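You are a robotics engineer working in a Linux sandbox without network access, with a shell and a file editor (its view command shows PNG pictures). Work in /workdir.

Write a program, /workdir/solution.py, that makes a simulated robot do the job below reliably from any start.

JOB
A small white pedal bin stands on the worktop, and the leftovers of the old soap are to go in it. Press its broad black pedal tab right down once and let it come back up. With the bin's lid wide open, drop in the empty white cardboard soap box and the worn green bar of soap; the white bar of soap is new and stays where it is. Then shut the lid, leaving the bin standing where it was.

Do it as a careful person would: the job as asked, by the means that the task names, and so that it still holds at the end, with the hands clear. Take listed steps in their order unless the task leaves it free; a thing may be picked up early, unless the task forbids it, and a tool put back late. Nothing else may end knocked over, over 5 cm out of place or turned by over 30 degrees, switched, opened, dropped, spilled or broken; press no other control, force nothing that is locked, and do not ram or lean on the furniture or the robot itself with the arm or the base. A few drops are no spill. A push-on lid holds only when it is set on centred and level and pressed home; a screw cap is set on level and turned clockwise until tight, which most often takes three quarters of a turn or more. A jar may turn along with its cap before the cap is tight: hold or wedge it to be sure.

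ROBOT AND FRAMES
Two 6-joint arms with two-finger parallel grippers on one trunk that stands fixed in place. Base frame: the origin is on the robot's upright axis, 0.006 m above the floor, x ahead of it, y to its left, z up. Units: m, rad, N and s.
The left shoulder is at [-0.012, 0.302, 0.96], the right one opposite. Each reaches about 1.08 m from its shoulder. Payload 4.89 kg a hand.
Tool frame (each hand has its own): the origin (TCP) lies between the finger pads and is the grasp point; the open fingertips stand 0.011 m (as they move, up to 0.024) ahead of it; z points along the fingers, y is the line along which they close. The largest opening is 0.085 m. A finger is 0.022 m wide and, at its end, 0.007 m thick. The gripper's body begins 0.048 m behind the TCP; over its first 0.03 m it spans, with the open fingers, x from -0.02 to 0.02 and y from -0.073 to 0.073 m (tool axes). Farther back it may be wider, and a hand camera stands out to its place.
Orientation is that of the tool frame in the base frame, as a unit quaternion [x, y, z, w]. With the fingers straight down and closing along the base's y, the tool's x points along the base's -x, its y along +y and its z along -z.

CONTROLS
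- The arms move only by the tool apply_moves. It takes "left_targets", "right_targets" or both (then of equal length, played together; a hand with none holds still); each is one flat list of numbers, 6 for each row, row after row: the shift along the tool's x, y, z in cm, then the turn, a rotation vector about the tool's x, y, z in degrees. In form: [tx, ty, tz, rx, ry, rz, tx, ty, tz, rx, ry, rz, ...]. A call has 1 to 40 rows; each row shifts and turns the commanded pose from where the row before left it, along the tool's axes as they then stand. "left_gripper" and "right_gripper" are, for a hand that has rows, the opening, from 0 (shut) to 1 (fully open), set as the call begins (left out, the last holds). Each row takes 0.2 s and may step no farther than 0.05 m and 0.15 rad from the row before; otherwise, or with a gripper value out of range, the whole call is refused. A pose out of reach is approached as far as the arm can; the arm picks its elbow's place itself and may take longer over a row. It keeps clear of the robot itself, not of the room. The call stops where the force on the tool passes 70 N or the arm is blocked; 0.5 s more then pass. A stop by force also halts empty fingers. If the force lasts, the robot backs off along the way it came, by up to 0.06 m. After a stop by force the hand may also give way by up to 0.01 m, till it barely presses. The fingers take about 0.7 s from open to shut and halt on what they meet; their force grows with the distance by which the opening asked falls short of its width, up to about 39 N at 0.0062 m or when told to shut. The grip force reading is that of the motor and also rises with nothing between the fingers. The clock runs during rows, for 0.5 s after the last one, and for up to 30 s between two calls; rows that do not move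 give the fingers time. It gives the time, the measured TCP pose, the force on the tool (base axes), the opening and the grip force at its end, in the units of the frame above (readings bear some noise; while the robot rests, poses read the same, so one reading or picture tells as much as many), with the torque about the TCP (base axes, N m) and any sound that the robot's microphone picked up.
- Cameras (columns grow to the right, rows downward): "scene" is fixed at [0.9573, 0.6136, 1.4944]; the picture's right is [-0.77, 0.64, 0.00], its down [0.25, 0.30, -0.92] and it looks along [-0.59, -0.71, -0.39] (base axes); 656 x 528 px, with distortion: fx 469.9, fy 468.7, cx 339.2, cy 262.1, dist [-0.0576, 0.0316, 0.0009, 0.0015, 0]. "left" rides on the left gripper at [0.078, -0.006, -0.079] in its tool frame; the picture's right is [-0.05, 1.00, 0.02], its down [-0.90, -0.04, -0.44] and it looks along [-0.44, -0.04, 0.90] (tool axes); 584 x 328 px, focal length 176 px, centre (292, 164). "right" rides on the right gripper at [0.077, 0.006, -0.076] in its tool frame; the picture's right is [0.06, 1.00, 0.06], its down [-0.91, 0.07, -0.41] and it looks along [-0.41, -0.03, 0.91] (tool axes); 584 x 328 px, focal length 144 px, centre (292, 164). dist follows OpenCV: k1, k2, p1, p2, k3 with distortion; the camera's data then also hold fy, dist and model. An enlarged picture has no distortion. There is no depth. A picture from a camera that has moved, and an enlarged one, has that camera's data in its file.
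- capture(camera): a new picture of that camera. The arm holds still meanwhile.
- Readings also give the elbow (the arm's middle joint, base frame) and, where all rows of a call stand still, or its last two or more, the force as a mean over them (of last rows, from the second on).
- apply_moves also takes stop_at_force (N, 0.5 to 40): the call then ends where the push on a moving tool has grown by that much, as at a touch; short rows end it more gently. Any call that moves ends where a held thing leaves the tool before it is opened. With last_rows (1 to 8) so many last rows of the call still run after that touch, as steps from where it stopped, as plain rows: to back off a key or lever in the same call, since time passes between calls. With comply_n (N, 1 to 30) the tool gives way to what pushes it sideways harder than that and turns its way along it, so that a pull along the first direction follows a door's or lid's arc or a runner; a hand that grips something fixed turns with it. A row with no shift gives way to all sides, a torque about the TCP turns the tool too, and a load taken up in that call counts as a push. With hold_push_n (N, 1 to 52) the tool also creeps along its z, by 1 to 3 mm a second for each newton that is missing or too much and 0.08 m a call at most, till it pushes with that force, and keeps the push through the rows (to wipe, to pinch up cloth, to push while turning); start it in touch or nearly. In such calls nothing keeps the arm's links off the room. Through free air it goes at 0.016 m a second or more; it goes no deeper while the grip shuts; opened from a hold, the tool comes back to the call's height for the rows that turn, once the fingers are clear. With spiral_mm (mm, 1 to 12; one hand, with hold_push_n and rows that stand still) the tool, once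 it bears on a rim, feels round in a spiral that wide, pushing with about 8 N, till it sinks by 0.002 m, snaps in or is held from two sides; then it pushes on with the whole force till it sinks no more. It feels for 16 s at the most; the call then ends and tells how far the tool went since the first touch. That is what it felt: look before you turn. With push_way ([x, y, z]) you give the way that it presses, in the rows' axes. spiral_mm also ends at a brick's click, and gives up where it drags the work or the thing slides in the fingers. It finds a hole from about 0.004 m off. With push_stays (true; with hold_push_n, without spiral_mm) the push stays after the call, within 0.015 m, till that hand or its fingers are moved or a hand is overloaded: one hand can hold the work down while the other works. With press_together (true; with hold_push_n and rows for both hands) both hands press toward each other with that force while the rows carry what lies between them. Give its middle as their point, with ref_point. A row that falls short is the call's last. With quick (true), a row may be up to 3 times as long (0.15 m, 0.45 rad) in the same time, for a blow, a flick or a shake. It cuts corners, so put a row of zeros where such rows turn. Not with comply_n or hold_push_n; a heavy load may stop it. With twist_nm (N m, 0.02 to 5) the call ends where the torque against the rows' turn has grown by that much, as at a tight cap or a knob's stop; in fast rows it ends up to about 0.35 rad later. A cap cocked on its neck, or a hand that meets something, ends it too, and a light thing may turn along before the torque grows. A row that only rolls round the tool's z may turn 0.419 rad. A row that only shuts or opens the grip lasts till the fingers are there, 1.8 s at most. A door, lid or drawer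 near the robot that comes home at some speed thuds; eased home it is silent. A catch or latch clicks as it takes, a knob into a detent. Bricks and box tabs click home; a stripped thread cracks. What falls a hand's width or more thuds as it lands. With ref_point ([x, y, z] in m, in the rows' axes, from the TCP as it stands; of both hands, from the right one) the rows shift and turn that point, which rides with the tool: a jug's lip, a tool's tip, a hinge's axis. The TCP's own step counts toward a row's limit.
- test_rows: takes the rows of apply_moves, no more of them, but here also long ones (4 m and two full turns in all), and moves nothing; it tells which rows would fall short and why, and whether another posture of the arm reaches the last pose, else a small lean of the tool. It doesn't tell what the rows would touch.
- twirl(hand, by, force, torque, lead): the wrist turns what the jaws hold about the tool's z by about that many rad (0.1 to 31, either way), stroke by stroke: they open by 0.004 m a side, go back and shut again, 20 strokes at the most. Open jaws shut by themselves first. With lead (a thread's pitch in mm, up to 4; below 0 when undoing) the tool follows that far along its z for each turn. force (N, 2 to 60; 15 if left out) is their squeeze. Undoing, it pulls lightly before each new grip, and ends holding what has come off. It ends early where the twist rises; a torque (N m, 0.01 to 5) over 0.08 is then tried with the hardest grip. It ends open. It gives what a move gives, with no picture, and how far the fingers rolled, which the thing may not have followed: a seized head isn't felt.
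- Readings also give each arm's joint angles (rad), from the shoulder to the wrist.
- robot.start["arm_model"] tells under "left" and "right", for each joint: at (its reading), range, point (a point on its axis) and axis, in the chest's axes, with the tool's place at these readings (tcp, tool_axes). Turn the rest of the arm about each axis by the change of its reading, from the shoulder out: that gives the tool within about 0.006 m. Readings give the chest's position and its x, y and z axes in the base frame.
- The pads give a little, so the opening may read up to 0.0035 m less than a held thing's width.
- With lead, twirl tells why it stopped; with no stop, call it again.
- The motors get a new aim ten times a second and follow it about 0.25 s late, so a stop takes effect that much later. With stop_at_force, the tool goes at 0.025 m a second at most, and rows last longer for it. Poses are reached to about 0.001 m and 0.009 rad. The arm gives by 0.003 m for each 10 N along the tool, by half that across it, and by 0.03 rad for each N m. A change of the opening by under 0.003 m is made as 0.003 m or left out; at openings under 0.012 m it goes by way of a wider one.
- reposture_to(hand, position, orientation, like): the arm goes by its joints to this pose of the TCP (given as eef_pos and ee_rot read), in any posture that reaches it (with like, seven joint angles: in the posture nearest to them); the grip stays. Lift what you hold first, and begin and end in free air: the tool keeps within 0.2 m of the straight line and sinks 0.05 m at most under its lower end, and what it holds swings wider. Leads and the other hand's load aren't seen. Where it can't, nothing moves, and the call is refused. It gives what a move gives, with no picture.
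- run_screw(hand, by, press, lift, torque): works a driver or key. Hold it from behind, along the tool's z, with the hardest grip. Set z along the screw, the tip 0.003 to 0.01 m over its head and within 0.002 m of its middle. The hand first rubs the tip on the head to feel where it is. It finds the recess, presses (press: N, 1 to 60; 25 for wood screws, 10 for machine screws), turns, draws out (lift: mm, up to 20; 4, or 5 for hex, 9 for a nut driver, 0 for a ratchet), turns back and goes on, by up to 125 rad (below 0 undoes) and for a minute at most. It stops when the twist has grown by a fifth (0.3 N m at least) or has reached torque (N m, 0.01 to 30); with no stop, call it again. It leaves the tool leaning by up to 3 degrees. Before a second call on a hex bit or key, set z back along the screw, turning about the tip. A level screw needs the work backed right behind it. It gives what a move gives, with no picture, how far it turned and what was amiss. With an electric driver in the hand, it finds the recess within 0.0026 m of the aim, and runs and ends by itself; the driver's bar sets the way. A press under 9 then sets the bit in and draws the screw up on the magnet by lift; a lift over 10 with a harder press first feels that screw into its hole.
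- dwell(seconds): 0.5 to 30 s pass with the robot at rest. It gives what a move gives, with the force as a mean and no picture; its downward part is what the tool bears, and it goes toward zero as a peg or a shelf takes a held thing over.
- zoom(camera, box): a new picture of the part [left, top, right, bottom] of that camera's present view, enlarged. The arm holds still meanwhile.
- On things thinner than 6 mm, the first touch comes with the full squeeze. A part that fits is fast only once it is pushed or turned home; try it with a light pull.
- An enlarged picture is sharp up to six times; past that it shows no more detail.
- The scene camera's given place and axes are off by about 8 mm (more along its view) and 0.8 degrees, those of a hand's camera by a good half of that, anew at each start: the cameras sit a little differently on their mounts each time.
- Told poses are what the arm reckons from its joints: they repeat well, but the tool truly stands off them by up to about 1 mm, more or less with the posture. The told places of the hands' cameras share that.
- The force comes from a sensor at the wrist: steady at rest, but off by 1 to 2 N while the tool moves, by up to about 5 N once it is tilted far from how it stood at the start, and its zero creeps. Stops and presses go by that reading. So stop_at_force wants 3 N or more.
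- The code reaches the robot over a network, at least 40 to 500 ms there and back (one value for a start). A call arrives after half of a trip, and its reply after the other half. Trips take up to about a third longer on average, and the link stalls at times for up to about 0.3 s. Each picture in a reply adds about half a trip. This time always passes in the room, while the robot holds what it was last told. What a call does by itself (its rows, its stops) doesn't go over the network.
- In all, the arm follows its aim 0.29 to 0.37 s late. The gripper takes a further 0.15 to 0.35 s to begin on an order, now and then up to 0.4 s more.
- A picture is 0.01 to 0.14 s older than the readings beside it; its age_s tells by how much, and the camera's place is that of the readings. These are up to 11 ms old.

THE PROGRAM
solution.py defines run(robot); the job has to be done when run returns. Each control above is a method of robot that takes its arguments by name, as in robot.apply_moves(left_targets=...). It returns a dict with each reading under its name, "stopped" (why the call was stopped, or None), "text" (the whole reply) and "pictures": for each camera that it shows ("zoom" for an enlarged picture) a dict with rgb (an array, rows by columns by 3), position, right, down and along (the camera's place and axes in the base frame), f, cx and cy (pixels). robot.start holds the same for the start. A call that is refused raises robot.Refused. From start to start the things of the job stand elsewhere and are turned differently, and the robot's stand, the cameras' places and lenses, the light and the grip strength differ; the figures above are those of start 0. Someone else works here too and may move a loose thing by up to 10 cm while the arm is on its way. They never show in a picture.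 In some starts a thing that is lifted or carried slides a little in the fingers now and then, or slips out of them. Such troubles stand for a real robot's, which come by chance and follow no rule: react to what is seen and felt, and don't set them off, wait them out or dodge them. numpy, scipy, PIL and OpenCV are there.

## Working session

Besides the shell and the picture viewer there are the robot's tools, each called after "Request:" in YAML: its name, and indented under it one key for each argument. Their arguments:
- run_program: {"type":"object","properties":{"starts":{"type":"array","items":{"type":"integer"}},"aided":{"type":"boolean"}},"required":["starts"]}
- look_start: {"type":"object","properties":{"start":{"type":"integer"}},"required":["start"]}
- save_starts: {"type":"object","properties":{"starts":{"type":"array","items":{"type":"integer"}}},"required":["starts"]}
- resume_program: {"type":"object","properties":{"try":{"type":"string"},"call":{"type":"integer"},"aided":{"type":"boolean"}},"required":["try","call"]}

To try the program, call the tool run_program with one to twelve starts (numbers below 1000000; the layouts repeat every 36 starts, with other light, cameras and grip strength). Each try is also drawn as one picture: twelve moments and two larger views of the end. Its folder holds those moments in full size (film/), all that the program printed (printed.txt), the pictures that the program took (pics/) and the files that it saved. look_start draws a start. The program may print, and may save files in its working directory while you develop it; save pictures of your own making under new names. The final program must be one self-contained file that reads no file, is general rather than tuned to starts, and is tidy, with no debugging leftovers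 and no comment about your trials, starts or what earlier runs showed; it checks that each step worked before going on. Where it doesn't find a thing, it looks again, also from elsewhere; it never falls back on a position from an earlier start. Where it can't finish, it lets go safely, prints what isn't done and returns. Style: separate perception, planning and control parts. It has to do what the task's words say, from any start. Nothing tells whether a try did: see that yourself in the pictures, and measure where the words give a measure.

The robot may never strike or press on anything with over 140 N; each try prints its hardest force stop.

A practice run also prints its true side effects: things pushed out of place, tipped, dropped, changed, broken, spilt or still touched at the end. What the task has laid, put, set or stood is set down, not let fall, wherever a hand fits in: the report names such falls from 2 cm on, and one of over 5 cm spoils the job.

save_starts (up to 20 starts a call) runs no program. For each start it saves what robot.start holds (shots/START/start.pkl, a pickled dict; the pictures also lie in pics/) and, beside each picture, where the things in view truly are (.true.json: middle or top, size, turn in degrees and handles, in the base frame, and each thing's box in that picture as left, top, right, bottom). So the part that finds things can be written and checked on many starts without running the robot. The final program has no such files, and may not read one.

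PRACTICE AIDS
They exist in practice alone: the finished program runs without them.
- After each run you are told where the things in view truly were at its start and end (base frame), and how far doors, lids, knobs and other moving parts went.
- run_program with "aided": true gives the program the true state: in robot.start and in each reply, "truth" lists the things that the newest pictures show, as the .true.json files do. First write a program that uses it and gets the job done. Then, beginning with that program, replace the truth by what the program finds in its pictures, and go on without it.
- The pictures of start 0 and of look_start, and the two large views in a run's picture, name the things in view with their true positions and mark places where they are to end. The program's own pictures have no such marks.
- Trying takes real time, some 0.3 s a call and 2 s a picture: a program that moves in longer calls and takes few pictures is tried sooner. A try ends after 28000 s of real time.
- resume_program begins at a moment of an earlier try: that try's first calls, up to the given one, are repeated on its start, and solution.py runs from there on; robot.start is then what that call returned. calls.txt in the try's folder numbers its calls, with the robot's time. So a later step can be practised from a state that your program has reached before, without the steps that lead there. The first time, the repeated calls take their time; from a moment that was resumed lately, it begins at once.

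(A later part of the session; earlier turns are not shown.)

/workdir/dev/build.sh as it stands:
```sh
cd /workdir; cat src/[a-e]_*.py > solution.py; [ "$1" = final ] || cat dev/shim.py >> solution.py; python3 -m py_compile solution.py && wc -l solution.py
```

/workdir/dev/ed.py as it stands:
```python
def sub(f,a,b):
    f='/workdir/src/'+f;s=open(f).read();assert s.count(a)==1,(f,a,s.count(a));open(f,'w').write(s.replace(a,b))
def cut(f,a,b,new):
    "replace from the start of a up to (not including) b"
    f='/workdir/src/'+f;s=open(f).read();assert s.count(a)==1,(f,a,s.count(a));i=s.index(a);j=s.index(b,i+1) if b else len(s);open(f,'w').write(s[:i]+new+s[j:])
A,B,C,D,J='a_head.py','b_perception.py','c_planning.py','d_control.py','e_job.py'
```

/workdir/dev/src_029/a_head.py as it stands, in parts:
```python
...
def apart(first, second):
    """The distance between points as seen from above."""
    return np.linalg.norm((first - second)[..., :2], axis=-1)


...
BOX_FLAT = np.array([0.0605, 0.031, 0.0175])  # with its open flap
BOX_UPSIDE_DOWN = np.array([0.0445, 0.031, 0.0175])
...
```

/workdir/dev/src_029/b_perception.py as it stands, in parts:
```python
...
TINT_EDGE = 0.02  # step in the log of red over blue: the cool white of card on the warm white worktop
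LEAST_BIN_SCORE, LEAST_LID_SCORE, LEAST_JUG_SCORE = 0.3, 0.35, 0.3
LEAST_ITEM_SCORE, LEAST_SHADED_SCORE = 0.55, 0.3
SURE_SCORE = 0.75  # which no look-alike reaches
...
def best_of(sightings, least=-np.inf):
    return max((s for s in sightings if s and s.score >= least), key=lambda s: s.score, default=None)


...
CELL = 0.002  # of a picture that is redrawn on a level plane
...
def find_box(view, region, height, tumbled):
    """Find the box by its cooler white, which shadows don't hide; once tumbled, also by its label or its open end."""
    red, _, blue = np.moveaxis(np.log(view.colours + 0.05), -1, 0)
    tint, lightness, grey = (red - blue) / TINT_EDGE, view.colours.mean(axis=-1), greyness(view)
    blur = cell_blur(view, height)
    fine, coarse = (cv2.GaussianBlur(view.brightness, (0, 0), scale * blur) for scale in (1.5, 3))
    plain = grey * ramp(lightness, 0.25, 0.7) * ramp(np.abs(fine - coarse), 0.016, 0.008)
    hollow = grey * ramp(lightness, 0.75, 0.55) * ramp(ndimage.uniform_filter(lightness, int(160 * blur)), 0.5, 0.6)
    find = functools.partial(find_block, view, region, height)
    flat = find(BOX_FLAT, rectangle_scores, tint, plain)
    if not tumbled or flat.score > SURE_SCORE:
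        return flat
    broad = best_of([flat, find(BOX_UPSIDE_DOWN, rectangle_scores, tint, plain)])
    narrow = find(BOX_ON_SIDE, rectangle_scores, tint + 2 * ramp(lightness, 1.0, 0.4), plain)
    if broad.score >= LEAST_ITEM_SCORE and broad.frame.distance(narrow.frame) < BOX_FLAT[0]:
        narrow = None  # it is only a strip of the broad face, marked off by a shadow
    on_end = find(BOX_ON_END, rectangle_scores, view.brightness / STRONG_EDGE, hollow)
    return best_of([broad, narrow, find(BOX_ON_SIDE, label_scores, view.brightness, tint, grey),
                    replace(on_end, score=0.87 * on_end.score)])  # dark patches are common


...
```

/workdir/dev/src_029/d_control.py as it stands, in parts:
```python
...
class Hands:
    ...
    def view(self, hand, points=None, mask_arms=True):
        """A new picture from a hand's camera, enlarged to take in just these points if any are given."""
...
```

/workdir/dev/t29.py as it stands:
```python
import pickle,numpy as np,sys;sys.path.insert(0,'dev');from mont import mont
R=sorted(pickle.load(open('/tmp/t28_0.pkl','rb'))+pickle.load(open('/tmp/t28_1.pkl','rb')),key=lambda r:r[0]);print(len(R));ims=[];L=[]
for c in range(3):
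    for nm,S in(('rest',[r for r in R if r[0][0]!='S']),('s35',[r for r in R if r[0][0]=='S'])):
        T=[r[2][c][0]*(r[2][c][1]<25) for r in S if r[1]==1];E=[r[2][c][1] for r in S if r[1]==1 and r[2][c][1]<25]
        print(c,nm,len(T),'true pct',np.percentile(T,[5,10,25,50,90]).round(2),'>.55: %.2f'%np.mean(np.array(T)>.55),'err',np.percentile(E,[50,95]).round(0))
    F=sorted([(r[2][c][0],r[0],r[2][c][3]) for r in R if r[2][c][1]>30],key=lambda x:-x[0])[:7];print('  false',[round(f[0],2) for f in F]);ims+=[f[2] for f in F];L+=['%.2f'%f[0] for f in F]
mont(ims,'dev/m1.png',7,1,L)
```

```bash
cd /workdir; cat dev/t28.py; echo ------; cat dev/t23.py; echo -----; cat src/e_job.py
```

```text
from t26 import *
def cues(view,region,height):
    red, _, blue = np.moveaxis(np.log(view.colours + 0.05), -1, 0)
    tint, lightness, grey = (red - blue) / TINT_EDGE, view.colours.mean(axis=-1), greyness(view)
    blur = cell_blur(view, height)
    fine, coarse = (cv2.GaussianBlur(view.brightness, (0, 0), scale * blur) for scale in (1.5, 3))
    plain = grey * ramp(lightness, 0.25, 0.7) * ramp(np.abs(fine - coarse), 0.016, 0.008)
    rough=np.log(cv2.GaussianBlur(np.abs(view.brightness-cv2.medianBlur(view.brightness,5)),(0,0),1)+1e-3)
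    f=functools.partial(find_block,view,region,height)
    return [f(BOX_FLAT,rectangle_scores,tint,plain),f(BOX_FLAT-[.003,.003,0],rectangle_scores,rough/.4,plain),f(BOX_FLAT-[.002,.002,0],rectangle_scores,tint+rough/.6,plain)]
out=[]
def do(v,reg,z,t,name,seen):out.append((name,seen,[(float(s.score),apart(s.frame.origin,t.origin)*1e3,err(s.frame,t,180)[3],crop(v,draw(v),s.frame.origin+circle(.07,0),140)[0]) for s in cues(v,reg,z)]))
k,n=int(sys.argv[1]),int(sys.argv[2])
for i,e in enumerate(boxset()):
    if i%n==k and e['truth']['empty soap box']['tilt']<20 and i%6<2 and e['box'].origin[2]<e['z']+.03:do(e['view'],e['region'],e['z'],e['box'],e['name'],e['seen'])
b=Frame.level([.529,.159,.855],3*DEGREE)
for i,f in enumerate(sorted(glob.glob('runs/029_start35/pics/*zoom.png'))):
    if i%n==k and (i==6 or i>11):
        v=pic(f);mask_bin(v,Frame.level([.522,-.124,.8375],-230*DEGREE),0 if i==6 else LID_WIDE_OPEN)
        if v.shows(b.world(BOXP)).all():do(v,region_round(b.origin,.2),.8375,b,'S35 '+f[-12:-9],1)
pickle.dump(out,open('/tmp/t28_%d.pkl'%k,'wb'))
------
from common import *
import common
R=[];_fb=find_block
def fb(*a):
    s=_fb(*a);R.append(s);return replace(s,score=0)
common.find_block=fb;ims=[];L=[]
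for d in sys.argv[1:]:
  n=0
  for e in load(d,'sight'):
    t=e['truth']['empty soap box'];v=e['view'];c=np.array(t['centre'])
    if t['tilt']<20 or not v.shows(c[None]).all() or c[2]<0.8 or n>2 or apart(c,e['scene'].bin.origin)<0.09:continue
    n+=1;R.clear();find_box(v,region_round(c,.15),e['scene'].height,True)
    print(d[5:],e['i'],t['tilt'],'dz%.0f'%((c[2]-e['scene'].height)*1e3),' '.join('%.2f(%2.0f)'%(s.score,apart(s.frame.origin,c)*1e3) for s in R))
    ims.append(crop(v,draw(v),c+circle(.07,0),200)[0]);L.append('%s %d'%(d[-2:],e['i']))
mont(ims,'dev/m1.png',6,1,L)
-----
# =============================================================================
# The job
# =============================================================================

SURVEY_PLACES = ((0.48, 0.33, 1.34), (0.58, 0.24, 1.38), (0.40, 0.20, 1.36))  # of the left hand
WORKTOP_HEIGHTS = np.arange(0.79, 0.90, 0.015)
TUMBLE_REACH = 0.33  # how far a thing may bounce from under the hand


class DeadEnd(Setback):
    """A setback after which another try would be in vain."""


def persist(step, tries):
    """Do a step, beginning it anew after a setback."""
    for _ in range(tries - 1):
        try:
            return step()
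        except DeadEnd:
            raise
        except Setback as setback:
            print(f"Trying again, as {setback}.")
    return step()


def expect(condition, complaint, kind=Setback):
    if not condition:
        raise kind(complaint)


def nearer_hand(place):
    return "left" if place[1] > 0 else "right"


class Job:
    def __init__(self, robot):
        self.hands = Hands(robot)
        self.scene = None
        self.pedal_pressed = False
        self.last_seen = {}
        self.fell_at = {}

    # ---- Getting about ----

    def planner(self, hand):
        return Planner(self.scene, self.hands.arm(hand), self.hands.arm(OTHER[hand]))

    def go_to(self, plan):
        """Travel to the first pose of a plan."""
        if sweep(plan.way[-1] - plan.way[0]) > 0.006:
            stopped = self.hands.travel(plan.hand, plan.way)
            expect(not stopped, f"the {plan.hand} arm was stopped ({stopped})")

    def take_up(self, viewpoints):
        """Travel to the best of some viewpoints, if there is room for any."""
        with contextlib.suppress(NoRoom):
            self.go_to(choose(viewpoints, "look"))

    def stand_by(self, *hands):
        for hand in hands:
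            self.take_up(self.planner(hand).stand_by())

    # ---- Looking ----

    def survey(self):
        """Find the bin, the worktop and what lies on it."""
        for place in SURVEY_PLACES:
            for hand in HANDS:
                self.hands.set_opening(hand, FULL_OPENING)
                pose = Frame(np.multiply(place, [1, SIDE[hand], 1]), turn(UP, np.pi) @ FINGERS_DOWN)
                expect(not self.hands.move(hand, [pose], BRISK), f"the {hand} arm is blocked")
                self.hands.calibrate_camera(hand)
            wide = [self.hands.view(hand) for hand in HANDS]
            rough = find_bin(wide, WORKTOP_HEIGHTS, 0.0).frame
            close = [self.hands.view(hand, rough.world(bin_bounds(0.0))) for hand in HANDS]
            found = refine_bin(close, rough, 0.0, free_height=True)
            if found.score >= LEAST_BIN_SCORE:
                self.scene = Scene(*find_worktop(wide, found.frame.origin[2]), found.frame)
                return self.note_loose_things()
        raise Setback("the bin is nowhere to be seen")

    def note_loose_things(self):
        halves = [self.view_worktop(hand, self.scene.worktop.world([0.24, 0.36 * SIDE[hand], 0]), (0.27, 0.36))
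                  for hand in HANDS]
        for item in (BOX, SOAP):
            sightings = [item.find(*half, self.scene.height, tumbled=False) for half in halves]
            self.last_seen[item] = best_of(sightings, LEAST_ITEM_SCORE)
        box, jugs = self.last_seen[BOX], [find_jug(*half, self.scene.height) for half in halves]
        jugs = [jug.frame for jug in jugs if jug.score >= LEAST_JUG_SCORE]
        self.scene = replace(self.scene, jugs=tuple(jug for jug in jugs if not box or jug.distance(box.frame) > 0.09))

    def view_worktop(self, hand, spot, reach):
        """A view of the worktop round a spot, with the bin masked, and that region."""
        region = region_round(spot, reach)
        view = self.hands.view(hand, grid(*region, [self.scene.height]))
        mask_bin(view, self.scene.bin, self.scene.lid_angle)
        return view, region

    def bin_has_moved(self, hand):
        """Check the bin's place in a hand's present view, and take note of a new one."""
        known, lid_angle = self.scene.bin, self.scene.lid_angle

        def fit(frame):
            return refine_bin([self.hands.view(hand, frame.world(bin_bounds(lid_angle)))], frame, lid_angle)

        def elsewhere(frame):
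            return frame.distance(known) > 0.016 or frame.angle(known) > 0.3

        found = fit(known)
        if found.score < LEAST_BIN_SCORE or elsewhere(found.frame):
            found = best_of([found, fit(find_bin([self.hands.view(hand)], [self.scene.height], lid_angle).frame)])
        moved = found.score >= LEAST_BIN_SCORE and elsewhere(found.frame)
        if moved:
            self.scene = replace(self.scene, bin=found.frame)
        return moved

    def lid_angle(self, hand):
        """The lid's angle in a hand's present view, or None if that doesn't tell."""
        return measure_lid(self.hands.view(hand, self.scene.bin.world(bin_bounds(LID_WIDE_OPEN))), self.scene.bin)

    def lid_seen_below(self, hand, limit):
        angle = self.lid_angle(hand)
        return angle is not None and angle < limit

    def note_lid(self, angle):
        self.scene = replace(self.scene, lid_angle=LID_WIDE_OPEN if angle > LID_STAYS else max(angle, 0.0))

    def inspect_lid(self, *hands):
        """The angle at which the lid has come to rest, from the first of the hands that can make it out."""
        self.hands.wait(3.0)
        for hand in hands:
            self.take_up(self.planner(hand).watch_lid())
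            if (angle := self.lid_angle(hand)) is not None:
                self.note_lid(angle)
                return angle
            self.stand_by(hand)
        raise Setback("the lid can't be made out")

    def sight(self, hand, item, spot, reach):
        """The item, if a hand's present view shows it near a spot; where it was last seen, a faint match will do."""
        tumbled = item in self.fell_at and apart(spot, self.fell_at[item]) < TUMBLE_REACH
        found = item.find(*self.view_worktop(hand, spot, reach), self.scene.height, tumbled)
        if found and found.agrees_with(self.last_seen[item]):
            return best_of([found], LEAST_SHADED_SCORE)
        at_jug = found and any(apart(found.frame.origin, jug.origin) < JUG_RADIUS for jug in self.scene.jugs)
        return best_of([found], SURE_SCORE if at_jug else LEAST_ITEM_SCORE)

    def look_for(self, hand, item, spot, distance, side=UP):
        """Go to look at the worktop round a spot; the item, if it is there."""
        self.stand_by(OTHER[hand])
        self.hands.set_opening(hand, FULL_OPENING)
        self.take_up(self.planner(hand).look(spot, distance, side))
        return self.sight(hand, item, spot, distance / 2)

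    def search(self, item, near, reach=np.inf, sides=(UP,)):
        """Look over the worktop piece by piece for an item, beginning near a place."""
        spots = np.vstack([self.scene.worktop.world(grid((0.13, 0.38), (-0.54, -0.27, 0.0, 0.27, 0.54), [0])),
                           self.scene.bin.world(circle(0.17, 0, 5))])
        spots = spots[apart(spots, self.scene.bin.origin) > 0.16]
        distances = apart(spots, near)
        for side, spot in itertools.product(sides, spots[np.argsort(distances)][np.sort(distances) < reach]):
            if found := self.look_for(nearer_hand(spot), item, spot, 0.46, side):
                return found
        return None

    def seen_in_bin(self, hand, item):
        self.stand_by(OTHER[hand])
        floor = self.scene.bin.world(0.04 * UP)
        self.take_up(self.planner(hand).look(floor, 0.4, UP, 8))
        return item.in_bin(self.hands.view(hand, floor + circle(BIN_RADIUS + 0.005, 0)), self.scene.bin)

    # ---- Opening ----

    def reach_for_pedal(self):
        """Bring one hand just over the pedal, with the other watching the lid; the plans for what follows."""
        self.stand_by(*HANDS)
        press, watch, swing, check = plan_opening(map(self.planner, HANDS))
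        self.hands.set_opening(press.hand, 0.0)
        self.go_to(press)
        self.go_to(watch)
        hover, over = press.poses[:2]
        if self.bin_has_moved(watch.hand) or self.hands.feel(press.hand, [over]) or self.bin_has_moved(watch.hand):
            self.hands.move(press.hand, [hover])
            raise Setback("the pedal isn't free where it was seen")
        return press, swing, check

    def reach_for_lid(self, angles, spots):
        """Bring one hand close to the lid's edge; the plan to push it through the angles."""
        self.stand_by(*HANDS)
        swing = choose([plan for hand in HANDS for plan in self.planner(hand).swing(angles, spots)], "reach the lid")
        self.hands.set_opening(swing.hand, 0.0)
        self.go_to(swing)
        expect(not self.bin_has_moved(OTHER[swing.hand]), "the bin has been moved")
        return swing

    def press_to_stop(self, press):
        """Press the pedal until it gives no more and the lid is up, which also tells the worktop's exact height."""
        hand, bottom = press.hand, press.poses[-1]
        self.hands.move(hand, [bottom.shifted(0.007 * UP)], CREEPING, stop_at_force=40)
        stalls = 0
        for _ in range(16):
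            before = self.hands.tool(hand).origin[2]
            self.hands.shift(hand, -0.0016 * UP, CREEPING)
            height = self.hands.tool(hand).origin[2]
            error = height - bottom.origin[2]
            if before - height < 0.0007 and error < 0.009:
                if not self.lid_seen_below(OTHER[hand], LID_ON_PEDAL - 5 * DEGREE * (1 + stalls)):
                    self.scene = self.scene.raised(error)
                    return
                stalls += 1
            if error < -0.009 or stalls > 2:
                break
        expect((self.lid_angle(OTHER[hand]) or 0.0) > LID_ON_PEDAL - 5 * DEGREE, "the pedal didn't go right down")

    def swing_back(self, swing, check):
        """Push the lid, which rests on a finger, back until it stays."""
        *way_in, catching = swing.poses[:-len(PUSHES)]
        self.note_lid(LID_WIDE_OPEN)
        try:
            self.go_to(check)
            for push in swing.poses[-len(PUSHES):]:
                self.hands.feel(swing.hand, [catching, push])
                self.hands.wait(1.0)
                self.hands.move(swing.hand, [catching], GENTLE)
                self.hands.wait(6.0)
                angle = self.lid_angle(check.hand)
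                expect(angle is not None, "the lid can't be made out")
                if angle > LID_STAYS:
                    return
        finally:
            self.hands.move(swing.hand, way_in[::-1])
        raise Setback("the lid doesn't stay open")

    def open_by_pedal(self):
        """Press the pedal, take the raised lid over, let the pedal up and swing the lid back."""
        press, swing, check = persist(self.reach_for_pedal, 3)
        try:
            self.press_to_stop(press)
            self.pedal_pressed = True
            self.hands.set_opening(swing.hand, 0.0)
            self.go_to(swing)
            self.hands.feel(swing.hand, swing.poses[1:3])
            if self.hands.tool(swing.hand).distance(swing.poses[2]) > 0.023:
                self.hands.move(swing.hand, swing.poses[:1])
                self.hands.travel(swing.hand, swing.way[::-1])
                raise Setback("the finger can't get under the lid")
        finally:
            self.hands.move(press.hand, press.poses[1:2], GENTLE)
            self.hands.move(press.hand, press.poses[:1])
        self.swing_back(swing, check)

    def open_by_tab(self):
        """Lift the shut lid by its tab and swing it back."""
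        swing = self.reach_for_lid(np.r_[np.linspace(0, CATCHING, 7), PUSHES], LID_TAB_SPOTS)
        check = plan_lid_check(swing, self.hands.arm(OTHER[swing.hand]))
        self.hands.feel(swing.hand, swing.poses[1:-len(PUSHES)])
        self.swing_back(swing, check)

    def open_lid(self):
        """Open the lid wide.  Should it have sunk shut again, the pedal is not pressed a second time."""
        self.stand_by(*HANDS)
        if not self.pedal_pressed:
            self.open_by_pedal()
        elif self.inspect_lid(*HANDS) <= LID_STAYS:
            self.open_by_tab()

    # ---- Throwing away ----

    def hand_for(self, thing):
        """The hand on the thing's side of the bin, unless only the other one can take it."""
        hand = nearer_hand(thing.frame.origin - self.scene.bin.origin)
        return next((each for each in (hand, OTHER[hand]) if self.planner(each).alone().grasp(thing)), hand)

    def nudge(self, item, thing):
        """Slide an item that the fingers can't get round out into the open."""
        self.stand_by(*HANDS)
        nudge = choose([plan for hand in HANDS for plan in self.planner(hand).nudge(thing)], f"get at {item.name}")
        self.hands.set_opening(nudge.hand, 0.0)
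        self.go_to(nudge)
        self.hands.feel(nudge.hand, nudge.poses[1:3])
        self.hands.shift(nudge.hand, nudge.poses[3].origin - nudge.poses[2].origin)

    def hover_over(self, item):
        """Bring a hand over the item, following it if it has been moved; the plan to grasp it."""
        near, checked = self.scene.bin.origin, None
        for _ in range(6):
            guess = self.last_seen[item] or self.search(item, near, sides=(UP, UP - 0.7 * AHEAD))
            expect(guess, f"{item.name} is nowhere to be seen", DeadEnd)
            hand, near = self.hand_for(guess), guess.frame.origin
            thing = self.last_seen[item] = self.look_for(hand, item, near, 0.36)
            if not thing or thing.frame.distance(guess.frame) > 0.04:
                continue
            grasps = self.planner(hand).grasp(thing)
            if not grasps:
                self.nudge(item, thing)
                continue
            grasp = choose(grasps, f"grasp {item.name}")
            self.hands.set_opening(hand, grasp.planner.arm.opening)
            self.go_to(grasp)
            if thing.agrees_with(self.sight(hand, item, thing.frame.origin, 0.12)) or thing.agrees_with(checked):
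                return grasp
            checked = thing
        raise DeadEnd(f"{item.name} can't be made out from close by")

    def pick_up(self, item):
        grasp = self.hover_over(item)
        hand, thing = grasp.hand, self.last_seen[item]
        hover, halfway, held = grasp.poses
        width = 2 * thing.half[1]
        self.hands.feel(hand, [halfway, held])
        if self.hands.tool(hand).distance(held) < 0.005:
            self.hands.set_opening(hand, width - item.squeeze)
        if not (self.hands.grips(hand) and self.hands.opening(hand) < width + 0.005):
            self.hands.set_opening(hand, grasp.planner.arm.opening)
            self.hands.move(hand, [hover])
            raise Setback(f"the fingers didn't close on {item.name}")
        self.hands.loads[hand] = load_spheres(thing, self.hands.tool(hand))
        return grasp

    def drop_in(self, hand):
        """Carry the load over the bin's mouth and let it go there, unless it has slipped out."""
        if not self.hands.grips(hand):
            return
        if self.lid_seen_below(OTHER[hand], LID_ON_PEDAL / 2):
            expect(self.inspect_lid(OTHER[hand]) > LID_STAYS, "the lid has sunk shut")
            self.stand_by(OTHER[hand])
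        drop = choose(self.planner(hand).drop(), "reach over the bin")
        self.go_to(drop)
        expect(not self.bin_has_moved(OTHER[hand]), "the bin has been moved")
        self.hands.feel(hand, drop.poses[1:])
        self.hands.release(hand)
        self.hands.move(hand, drop.poses[:1])

    def let_go(self, grasp):
        """Open the hand; what it still holds is first set down where it was taken."""
        hand = grasp.hand
        if self.hands.grips(hand):
            self.go_to(choose([replace(grasp, planner=self.planner(hand))], "put the load back"))
            self.hands.feel(hand, grasp.poses[1:])
        self.hands.release(hand)
        if self.hands.tool(hand).origin[2] < grasp.poses[0].origin[2] - 0.01:
            self.hands.move(hand, grasp.poses[:1])

    def throw_away(self, item):
        if self.scene.lid_angle <= LID_STAYS:
            self.open_lid()
        grasp = self.pick_up(item)
        hand = grasp.hand
        try:
            self.hands.move(hand, grasp.poses[:1])
            persist(lambda: self.drop_in(hand), 4)
        finally:
            if len(self.hands.loads[hand]):
                self.let_go(grasp)
        parted = self.fell_at[item] = self.hands.tool(hand).origin
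        off_middle = apart(parted, self.scene.bin.origin)
        if off_middle < 2 * BIN_RADIUS and self.seen_in_bin(hand, item):
            return
        if self.bin_has_moved(OTHER[hand]) and self.seen_in_bin(hand, item):
            return
        self.last_seen[item] = self.search(item, parted, TUMBLE_REACH)
        expect(off_middle < MOUTH_RADIUS and not self.last_seen[item], f"{item.name} didn't land in the bin")
        print(f"Note: {item.name} fell over the bin's mouth and doesn't lie near by, but can't be made out inside.")

    # ---- Shutting ----

    def shut_lid(self):
        """Tip the lid forward past its balance, from where it falls shut by its own weight."""
        swing = self.reach_for_lid(np.linspace(LID_WIDE_OPEN, LID_ON_PEDAL, 4), LID_EDGE_SPOTS)
        self.hands.feel(swing.hand, swing.poses[1:])
        self.hands.move(swing.hand, swing.poses[1::-1])
        expect(self.inspect_lid(swing.hand, OTHER[swing.hand]) < 5 * DEGREE, "the lid didn't shut")


def run(robot):
    job = Job(robot)
    steps = [("find the bin", job.survey, 1),
             ("press the pedal and open the lid wide", job.open_lid, 4),
             ("drop the soap box in", functools.partial(job.throw_away, BOX), 6),
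             ("drop the green soap in", functools.partial(job.throw_away, SOAP), 6),
             ("shut the lid", job.shut_lid, 3)]
    for index, (_, step, tries) in enumerate(steps):
        try:
            persist(step, tries)
        except (Setback, robot.Refused) as trouble:
            print(f"Stopping, as {trouble}. Not done: {', '.join(name for name, *_ in steps[index:])}.")
            return
    print("The soap box and the green soap are in the bin, and its lid is shut.")
```

```bash
cd /workdir; export OMP_NUM_THREADS=1; python3 dev/t29.py; sed -n 180,275p src/b_perception.py; nproc
```

```text
98
0 rest 66 true pct [0.   0.   0.77 0.84 0.94] >.55: 0.88 err [3. 8.]
0 s35 9 true pct [0.   0.   0.   0.25 0.33] >.55: 0.00 err [ 7. 12.]
  false [0.44, 0.42, 0.42, 0.42, 0.41, 0.4, 0.4]
1 rest 66 true pct [0.   0.   0.64 0.77 0.98] >.55: 0.83 err [3. 8.]
1 s35 9 true pct [0.76 0.78 0.87 0.91 0.96] >.55: 1.00 err [6. 7.]
  false [0.54, 0.53, 0.53, 0.53, 0.52, 0.51, 0.49]
2 rest 66 true pct [0.   0.   0.82 0.9  0.99] >.55: 0.88 err [3. 7.]
2 s35 9 true pct [0.79 0.8  0.82 0.88 0.95] >.55: 1.00 err [5. 7.]
  false [0.51, 0.48, 0.48, 0.47, 0.47, 0.47, 0.47]
    coarse = 2.2 if slack < 15 * pixel else 4.0
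    trials = grid(*[np.linspace(-slack, slack, 13)] * 2, [0], [0])
    frame = frame.shifted(trials[np.argmax(score(trials, coarse)), :3] @ slides)
    for blur in (coarse, 2.2, 1.3):
        offset = climb(functools.partial(score, blur=blur), blur * pixel * np.array([0.5, 0.5, 1.5 * free_height, 7]))
        frame = Frame(frame.origin + offset[:3] @ slides, turn(UP, offset[3]) @ frame.axes)
        outline = outline_of(view, frame)
    return Sighting(frame, view.match(outline, 1.3, step))


def ramp(values, zero_at, one_at):
    return np.clip((values - zero_at) / (one_at - zero_at), 0, 1)


def greyness(view):
    """1 where a picture is white or grey, 0 where it is coloured."""
    return ramp(np.ptp(view.colours, axis=-1) / (view.colours.mean(axis=-1) + 0.05), 0.24, 0.14)


def region_round(spot, reach):
    """A region is an x range and a y range."""
    return np.column_stack([spot[:2] - reach, spot[:2] + reach])


def within(points, region):
    return ((points[..., :2] >= region[:, 0]) & (points[..., :2] <= region[:, 1])).all(axis=-1)


def peaks(scores, spread, count):
    """Flat indices of the highest local maxima."""
    tops = np.flatnonzero(scores == ndimage.maximum_filter(scores, spread))
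    return tops[np.argsort(-scores.ravel()[tops])[:count]]


# ---- The hand's camera ----

PAD_EDGES = np.array([  # of the open finger on the tool's +y side, y counted from the pad's face
    [(-0.011, 0, -0.026), (-0.011, 0, 0.006)], [(-0.008, 0, 0.011), (0.008, 0, 0.011)],
    [(0.011, 0, 0.006), (0.011, 0.0065, 0.006)], [(0.011, 0, 0.006), (0.011, 0, -0.030)],
    [(0.011, 0, -0.030), (0.011, 0.0065, -0.030)]])


def measure_camera_shift(view, tool, opening):
    """How far the camera truly sits from its told place (tool axes), from how it sees the open fingers."""
    outline = Outline.joined([Outline.along(tool.world(edge[::side] * [1, side, 1]), 0.008, True)
                              for side in (1, -1) for edge in PAD_EDGES + [0, opening / 2, 0]])
    weights = view.weights(outline)

    def score(shifts, blur):
        return view.support(outline.ends - (shifts @ view.axes.T)[:, None, None], True, blur, STRONG_EDGE) @ weights

    across = np.arange(-0.016, 0.0161, 0.002)
    trials = grid(across, across, np.arange(-0.030, 0.0301, 0.003))
    shift = trials[np.argmax(score(trials, 4.0))]
    for blur in (2.2, 1.3):
        shift = shift + climb(lambda offsets: score(shift + offsets, blur), [0.0008] * 3)
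    return Sighting(Frame(tool.axes.T @ view.axes @ shift, np.eye(3)), float(score(shift[None], 1.3)[0]))


# ---- The worktop ----

def brightening(views, lines):
    """How consistently the pictures get brighter from each line of points to the next."""
    total = 0.0
    for view in views:
        pixels = view.project(lines)
        slope = ndimage.gaussian_filter1d(view.sample(view.brightness, pixels), 1.5, axis=0, order=1)
        usable = ndimage.minimum_filter1d(view.sample(view.usable, pixels), 15, axis=0)
        total += (np.tanh(8 * slope) * usable).mean(axis=1)
    return total


def find_worktop(views, height):
    """The middle of the worktop's front edge, with x toward the back wall, and its depth and half its width."""
    yaws, xs, ys = np.arange(-25, 25.1, 0.5) * DEGREE, np.arange(0.2, 1.35, 0.004), np.arange(-1.1, 1.1, 0.004)
    across = grid(xs, np.linspace(-0.55, 0.55, 45), [0]).reshape(len(xs), -1, 3)
    rises = np.array([brightening(views, Frame.level(height * UP, yaw).world(across)) for yaw in yaws])
    row, front = np.unravel_index(np.argmax(rises * (xs < 0.65)), rises.shape)
    back = np.argmin(rises[row] * (xs > xs[front] + 0.6))
    edge = Frame.level(xs[front] * heading(yaws[row]) + height * UP, yaws[row])
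    rises = brightening(views, edge.world(ys[:, None, None] * LEFTWARD + np.linspace(0.02, 0.3, 15)[:, None] * AHEAD))
    right, left = ys[np.argmax(rises * (ys < -0.6))], ys[np.argmin(rises * (ys > 0.6))]
    return edge.shifted(edge.axes[:, 1] * (left + right) / 2), xs[back] - xs[front], (left - right) / 2


# ---- The bin ----

LID_SURFACE = np.vstack([circle(BIN_RADIUS, LID_BOTTOM)] + [
    circle(BIN_RADIUS * np.cos(rise), LID_SHOULDER + (LID_TOP - LID_SHOULDER) * np.sin(rise))
    for rise in np.arange(0, 1.5, 0.2)])
BIN_PARTS = [("rings", np.vstack([circle(BIN_RADIUS, BAND_HEIGHT), circle(BIN_RADIUS, RIM_HEIGHT)])),
             ("rings", np.vstack([circle(BIN_RADIUS, 0), circle(BIN_RADIUS, FOOT_HEIGHT)])),
             ("pedal", rounded(PEDAL, 0.01)), ("hinge", corners(HINGE_BLOCK)),
             ("dome", LID_SURFACE), ("dome", circle(BIN_RADIUS, LID_BOTTOM)), ("tab", rounded(LID_TAB, 0.005))]
BLACK_ON_BODY = np.vstack([grid((0.108, 0.122, 0.136), np.linspace(-0.034, 0.034, 5), [PEDAL[1, 2]]),
                           grid([HINGE_BLOCK[0, 0]], np.linspace(-0.025, 0.025, 4), (0.205, 0.215))])
1
```

```bash
cd /workdir/dev; export OMP_NUM_THREADS=1; python3 - <<'E'
from ed import *
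sub(B,'''LEAST_BIN_SCORE, LEAST_LID_SCORE''','''GRAIN_EDGE = 0.6  # step in the log of fine contrast: smooth card on the speckled worktop
LEAST_BIN_SCORE, LEAST_LID_SCORE''')
sub(B,'''def region_round(spot, reach):''','''def graininess(view):
    """The log of the contrast between neighbouring pixels, edges apart."""
    speckle = np.abs(view.brightness - cv2.medianBlur(view.brightness, 5))
    return np.log(cv2.GaussianBlur(speckle, (0, 0), 1) + 1e-3)


def region_round(spot, reach):''')
sub(B,'''    """Find the box by its cooler white, which shadows don't hide; once tumbled, also by its label or its open end."""''',
'''    """Find the box by its smooth, cool white, even in shadow; once tumbled, also by its label or its open end."""''')
sub(B,'''    flat = find(BOX_FLAT, rectangle_scores, tint, plain)
    if not tumbled or flat.score > SURE_SCORE:
        return flat
    broad = best_of([flat, find(BOX_UPSIDE_DOWN, rectangle_scores, tint, plain)])
''','''
    def broad_face(half):
        smooth = find(half - [CELL, CELL, 0], rectangle_scores, tint + graininess(view) / GRAIN_EDGE, plain)
        return best_of([find(half, rectangle_scores, tint, plain), replace(smooth, half=half)])

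    flat = broad_face(BOX_FLAT)
    if not tumbled or flat.score > SURE_SCORE:
        return flat
    broad = best_of([flat, broad_face(BOX_UPSIDE_DOWN)])
''')
E
cd ..; bash dev/build.sh; awk 'length>120' src/*.py; ls runs | head -80 | tr '\n' ' '; timeout 550 python3 dev/t23.py runs/01[5-9]_start*
```

```text
1794 solution.py
002_start0 003_start7 004_start7 005_start1 005_start13 005_start14 005_start2 005_start4 005_start5 005_start7 005_start9 006_start7 007_start14 007_start39 007_start4 007_start46 007_start55 007_start7 008_start7 009_start1 009_start13 009_start4 010_start1 010_start13 010_start4 010_start7 011_start1 011_start13 011_start14 011_start2 011_start4 011_start5 012_start0 012_start10 012_start3 012_start6 012_start8 012_start9 013_start11 013_start12 013_start16 013_start8 013_start9 014_start15 014_start17 014_start18 014_start19 014_start38 014_start9 015_start37 015_start39 015_start40 015_start43 016_start41 016_start42 016_start44 016_start46 016_start47 016_start48 016_start49 016_start50 017_start41 017_start42 017_start51 017_start53 017_start55 018_start39 018_start40 018_start41 018_start50 018_start55 019_start36 019_start41 019_start44 019_start45 019_start48 019_start54 020_start44 020_start73 020_start76 015_start39 17 90 dz29 0.39(151) 0.29(137) 0.42(89) 0.32(151) 0.30(93) 0.28(140) 0.64(19)
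015_start39 18 90 dz29 0.40(111) 0.19(125) 0.39(125) 0.24(129) 0.27(122) 0.44(52) 0.83(18)
015_start39 19 90 dz29 0.35(109) 0.23(127) 0.41(196) 0.25(159) 0.29(96) 0.41(153) 0.78(20)
015_start40 17 174 dz15 0.79( 4) 0.74( 2) 0.99(17) 0.44(15) 0.41(17) 0.33(169) 0.07(128)
015_start40 18 174 dz15 0.86( 7) 0.80( 3) 0.90(17) 0.44(17) 0.42(14) 0.43(174) 0.07(76)
015_start40 19 174 dz15 0.51( 4) 0.47( 2) 0.64(17) 0.48(11) 0.44(185) 0.33(41) 0.30(140)
016_start46 10 90 dz61 0.32(195) 0.25(119) 0.34(197) 0.23(107) 0.31(154) 0.68( 7) 0.10(31)
016_start46 11 90 dz61 0.42(195) 0.21(191) 0.33(198) 0.21(176) 0.26(164) 0.72( 8) 0.12(168)
016_start46 12 90 dz61 0.36(176) 0.21(186) 0.40(146) 0.23(166) 0.24(178) 0.89( 2) 0.07(61)
017_start41 10 162 dz29 0.45(126) 0.49( 2) 0.50(30) 0.38(26) 0.45(29) 0.24(45) 0.30(173)
017_start41 11 162 dz29 0.43(80) 0.38( 6) 0.63(23) 0.47(14) 0.67(23) 0.24(44) 0.34(147)
017_start41 12 162 dz29 0.68( 8) 0.63( 8) 0.59(18) 0.46(22) 0.42(29) 0.53(204) 0.00(275)
017_start42 10 90 dz59 0.37(111) 0.26(112) 0.39(149) 0.24(149) 0.43(73) 0.84( 2) 0.10(33)
017_start42 11 90 dz59 0.33(112) 0.25(189) 0.35(87) 0.27(91) 0.43(81) 0.75( 7) 0.23(33)
017_start42 12 90 dz59 0.36(99) 0.24(176) 0.41(87) 0.25(164) 0.29(140) 0.85( 7) 0.09(56)
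017_start53 10 174 dz18 0.58( 6) 0.63(12) 0.92(16) 0.76(16) 0.53(18) 0.36(38) 0.31(75)
017_start53 11 174 dz18 0.65( 8) 0.56(12) 0.96(20) 0.81(18) 0.48(18) 0.25(141) 0.00(275)
017_start53 12 174 dz18 0.43( 5) 0.42(16) 0.93(24) 0.73(16) 0.51(12) 0.35(54) 0.00(275)
018_start40 20 90 dz58 0.35(105) 0.16(152) 0.35(157) 0.14(152) 0.26(161) 0.49( 5) 0.11(41)
018_start40 21 90 dz58 0.41(174) 0.17(83) 0.38(151) 0.17(171) 0.19(101) 0.55(35) 0.33(37)
018_start40 22 90 dz58 0.46(138) 0.23(132) 0.46(175) 0.22(159) 0.26(102) 0.68( 7) 0.26(144)
018_start41 20 90 dz30 0.41(55) 0.26(118) 0.45(24) 0.36(26) 0.90(14) 0.46(32) 0.14(131)
018_start41 21 90 dz30 0.42(127) 0.27(168) 0.39(108) 0.25(22) 0.68(13) 0.53(26) 0.32(176)
018_start41 22 90 dz30 0.39(123) 0.34(15) 0.49(15) 0.39(11) 0.57(14) 0.29(117) 0.15(125)
018_start55 19 174 dz39 0.40(166) 0.22(39) 0.41(203) 0.20(33) 0.29(151) 0.21(117) 0.14(78)
018_start55 20 174 dz39 0.56(44) 0.21(22) 0.45(146) 0.24(149) 0.38(150) 0.37(111) 0.27(140)
018_start55 21 174 dz39 0.42(165) 0.23(162) 0.42(154) 0.22(152) 0.30(157) 0.52(136) 0.28(61)
019_start44 22 174 dz16 0.47(199) 0.31( 5) 0.49(21) 0.45(17) 0.77(16) 0.35(156) 0.28(154)
019_start44 23 174 dz16 0.59( 8) 0.56( 8) 0.73(17) 0.65(17) 0.79(21) 0.29(79) 0.22(153)
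019_start44 24 174 dz16 0.54(27) 0.48(29) 0.75(19) 0.69(15) 0.80(14) 0.40(47) 0.25(140)
019_start45 16 174 dz16 0.45( 1) 0.44( 3) 0.98(19) 0.74(13) 0.49( 9) 0.32(50) 0.00(275)
019_start45 17 174 dz16 0.74( 7) 0.70( 7) 0.98(17) 0.92(15) 0.48(16) 0.19(103) 0.00(275)
019_start45 18 174 dz16 0.71(13) 0.63(11) 0.71(15) 0.63(11) 0.61(24) 0.39(46) 0.29(86)
```

```bash
cd /workdir; bash dev/build.sh final; md5sum solution.py; cp solution.py dev/final_030.py; rm -rf dev/src_030; cp -r src dev/src_030; tail -20 solution.py; python3 -m pyflakes solution.py 2>&1 | head
```

```text
1728 solution.py
4b621473f8279447f2470ea73333c48e  solution.py
        swing = self.reach_for_lid(np.linspace(LID_WIDE_OPEN, LID_ON_PEDAL, 4), LID_EDGE_SPOTS)
        self.hands.feel(swing.hand, swing.poses[1:])
        self.hands.move(swing.hand, swing.poses[1::-1])
        expect(self.inspect_lid(swing.hand, OTHER[swing.hand]) < 5 * DEGREE, "the lid didn't shut")


def run(robot):
    job = Job(robot)
    steps = [("find the bin", job.survey, 1),
             ("press the pedal and open the lid wide", job.open_lid, 4),
             ("drop the soap box in", functools.partial(job.throw_away, BOX), 6),
             ("drop the green soap in", functools.partial(job.throw_away, SOAP), 6),
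             ("shut the lid", job.shut_lid, 3)]
    for index, (_, step, tries) in enumerate(steps):
        try:
            persist(step, tries)
        except (Setback, robot.Refused) as trouble:
            print(f"Stopping, as {trouble}. Not done: {', '.join(name for name, *_ in steps[index:])}.")
            return
    print("The soap box and the green soap are in the bin, and its lid is shut.")
python3.13: No module named pyflakes
```

Request:
run_program:
  starts: [35]

```text
start 35: the program ran to its end; ended at 269 s after 89 calls; force stops 0; side effects: none; picture: runs/030_start35/film.png
truly, at the start (base frame, m): pedal middle [0.445, -0.032, 0.876], turned to -0.0 degrees (shut 0.0, open 6.0); pedal bin lid middle [0.521, -0.123, 1.08], turned to -0.0 degrees (shut 0.0, open 94.0); empty soap box middle [0.529, 0.159, 0.861], turned 3.0 degrees; pedal bin middle [0.522, -0.124, 0.95], turned -140.0 degrees; bar of soap middle [0.464, -0.564, 0.848], turned 88.0 degrees
truly, at the end (base frame, m): pedal middle [0.445, -0.032, 0.876], turned to -0.0 degrees (shut 0.0, open 6.0); pedal bin lid middle [0.521, -0.123, 1.08], turned to -0.0 degrees (shut 0.0, open 94.0); empty soap box middle [0.511, -0.118, 0.885], turned 1.0 degrees; pedal bin middle [0.522, -0.124, 0.95], turned -140.0 degrees; bar of soap middle [0.472, -0.111, 0.906], turned 55.0 degrees
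truly, parts that move: pedal turns from 0 (shut) to 6 (open) degrees: -0 at the start, -0 to 6.5 on the way, -0 at the end; pedal bin lid turns from 0 (shut) to 94 (open) degrees: -0 at the start, -0 to 94 on the way, -0 at the end; left wash counter cupboard door turns from 0 (shut) to 94 (open) degrees: 0 at the start, 0 to 0 on the way, 0 at the end; top left wash counter drawer slides from 0 (shut) to 605 (open) mm: 0 at the start, 0 to 0 on the way, 0 at the end; top right wash counter drawer slides from 0 (shut) to 605 (open) mm: 0 at the start, 0 to 0 on the way, 0 at the end; second right wash counter drawer slides from 0 (shut) to 605 (open) mm: -0 at the start, -0 to -0 on the way, -0 at the end
The soap box and the green soap are in the bin, and its lid is shut.
```

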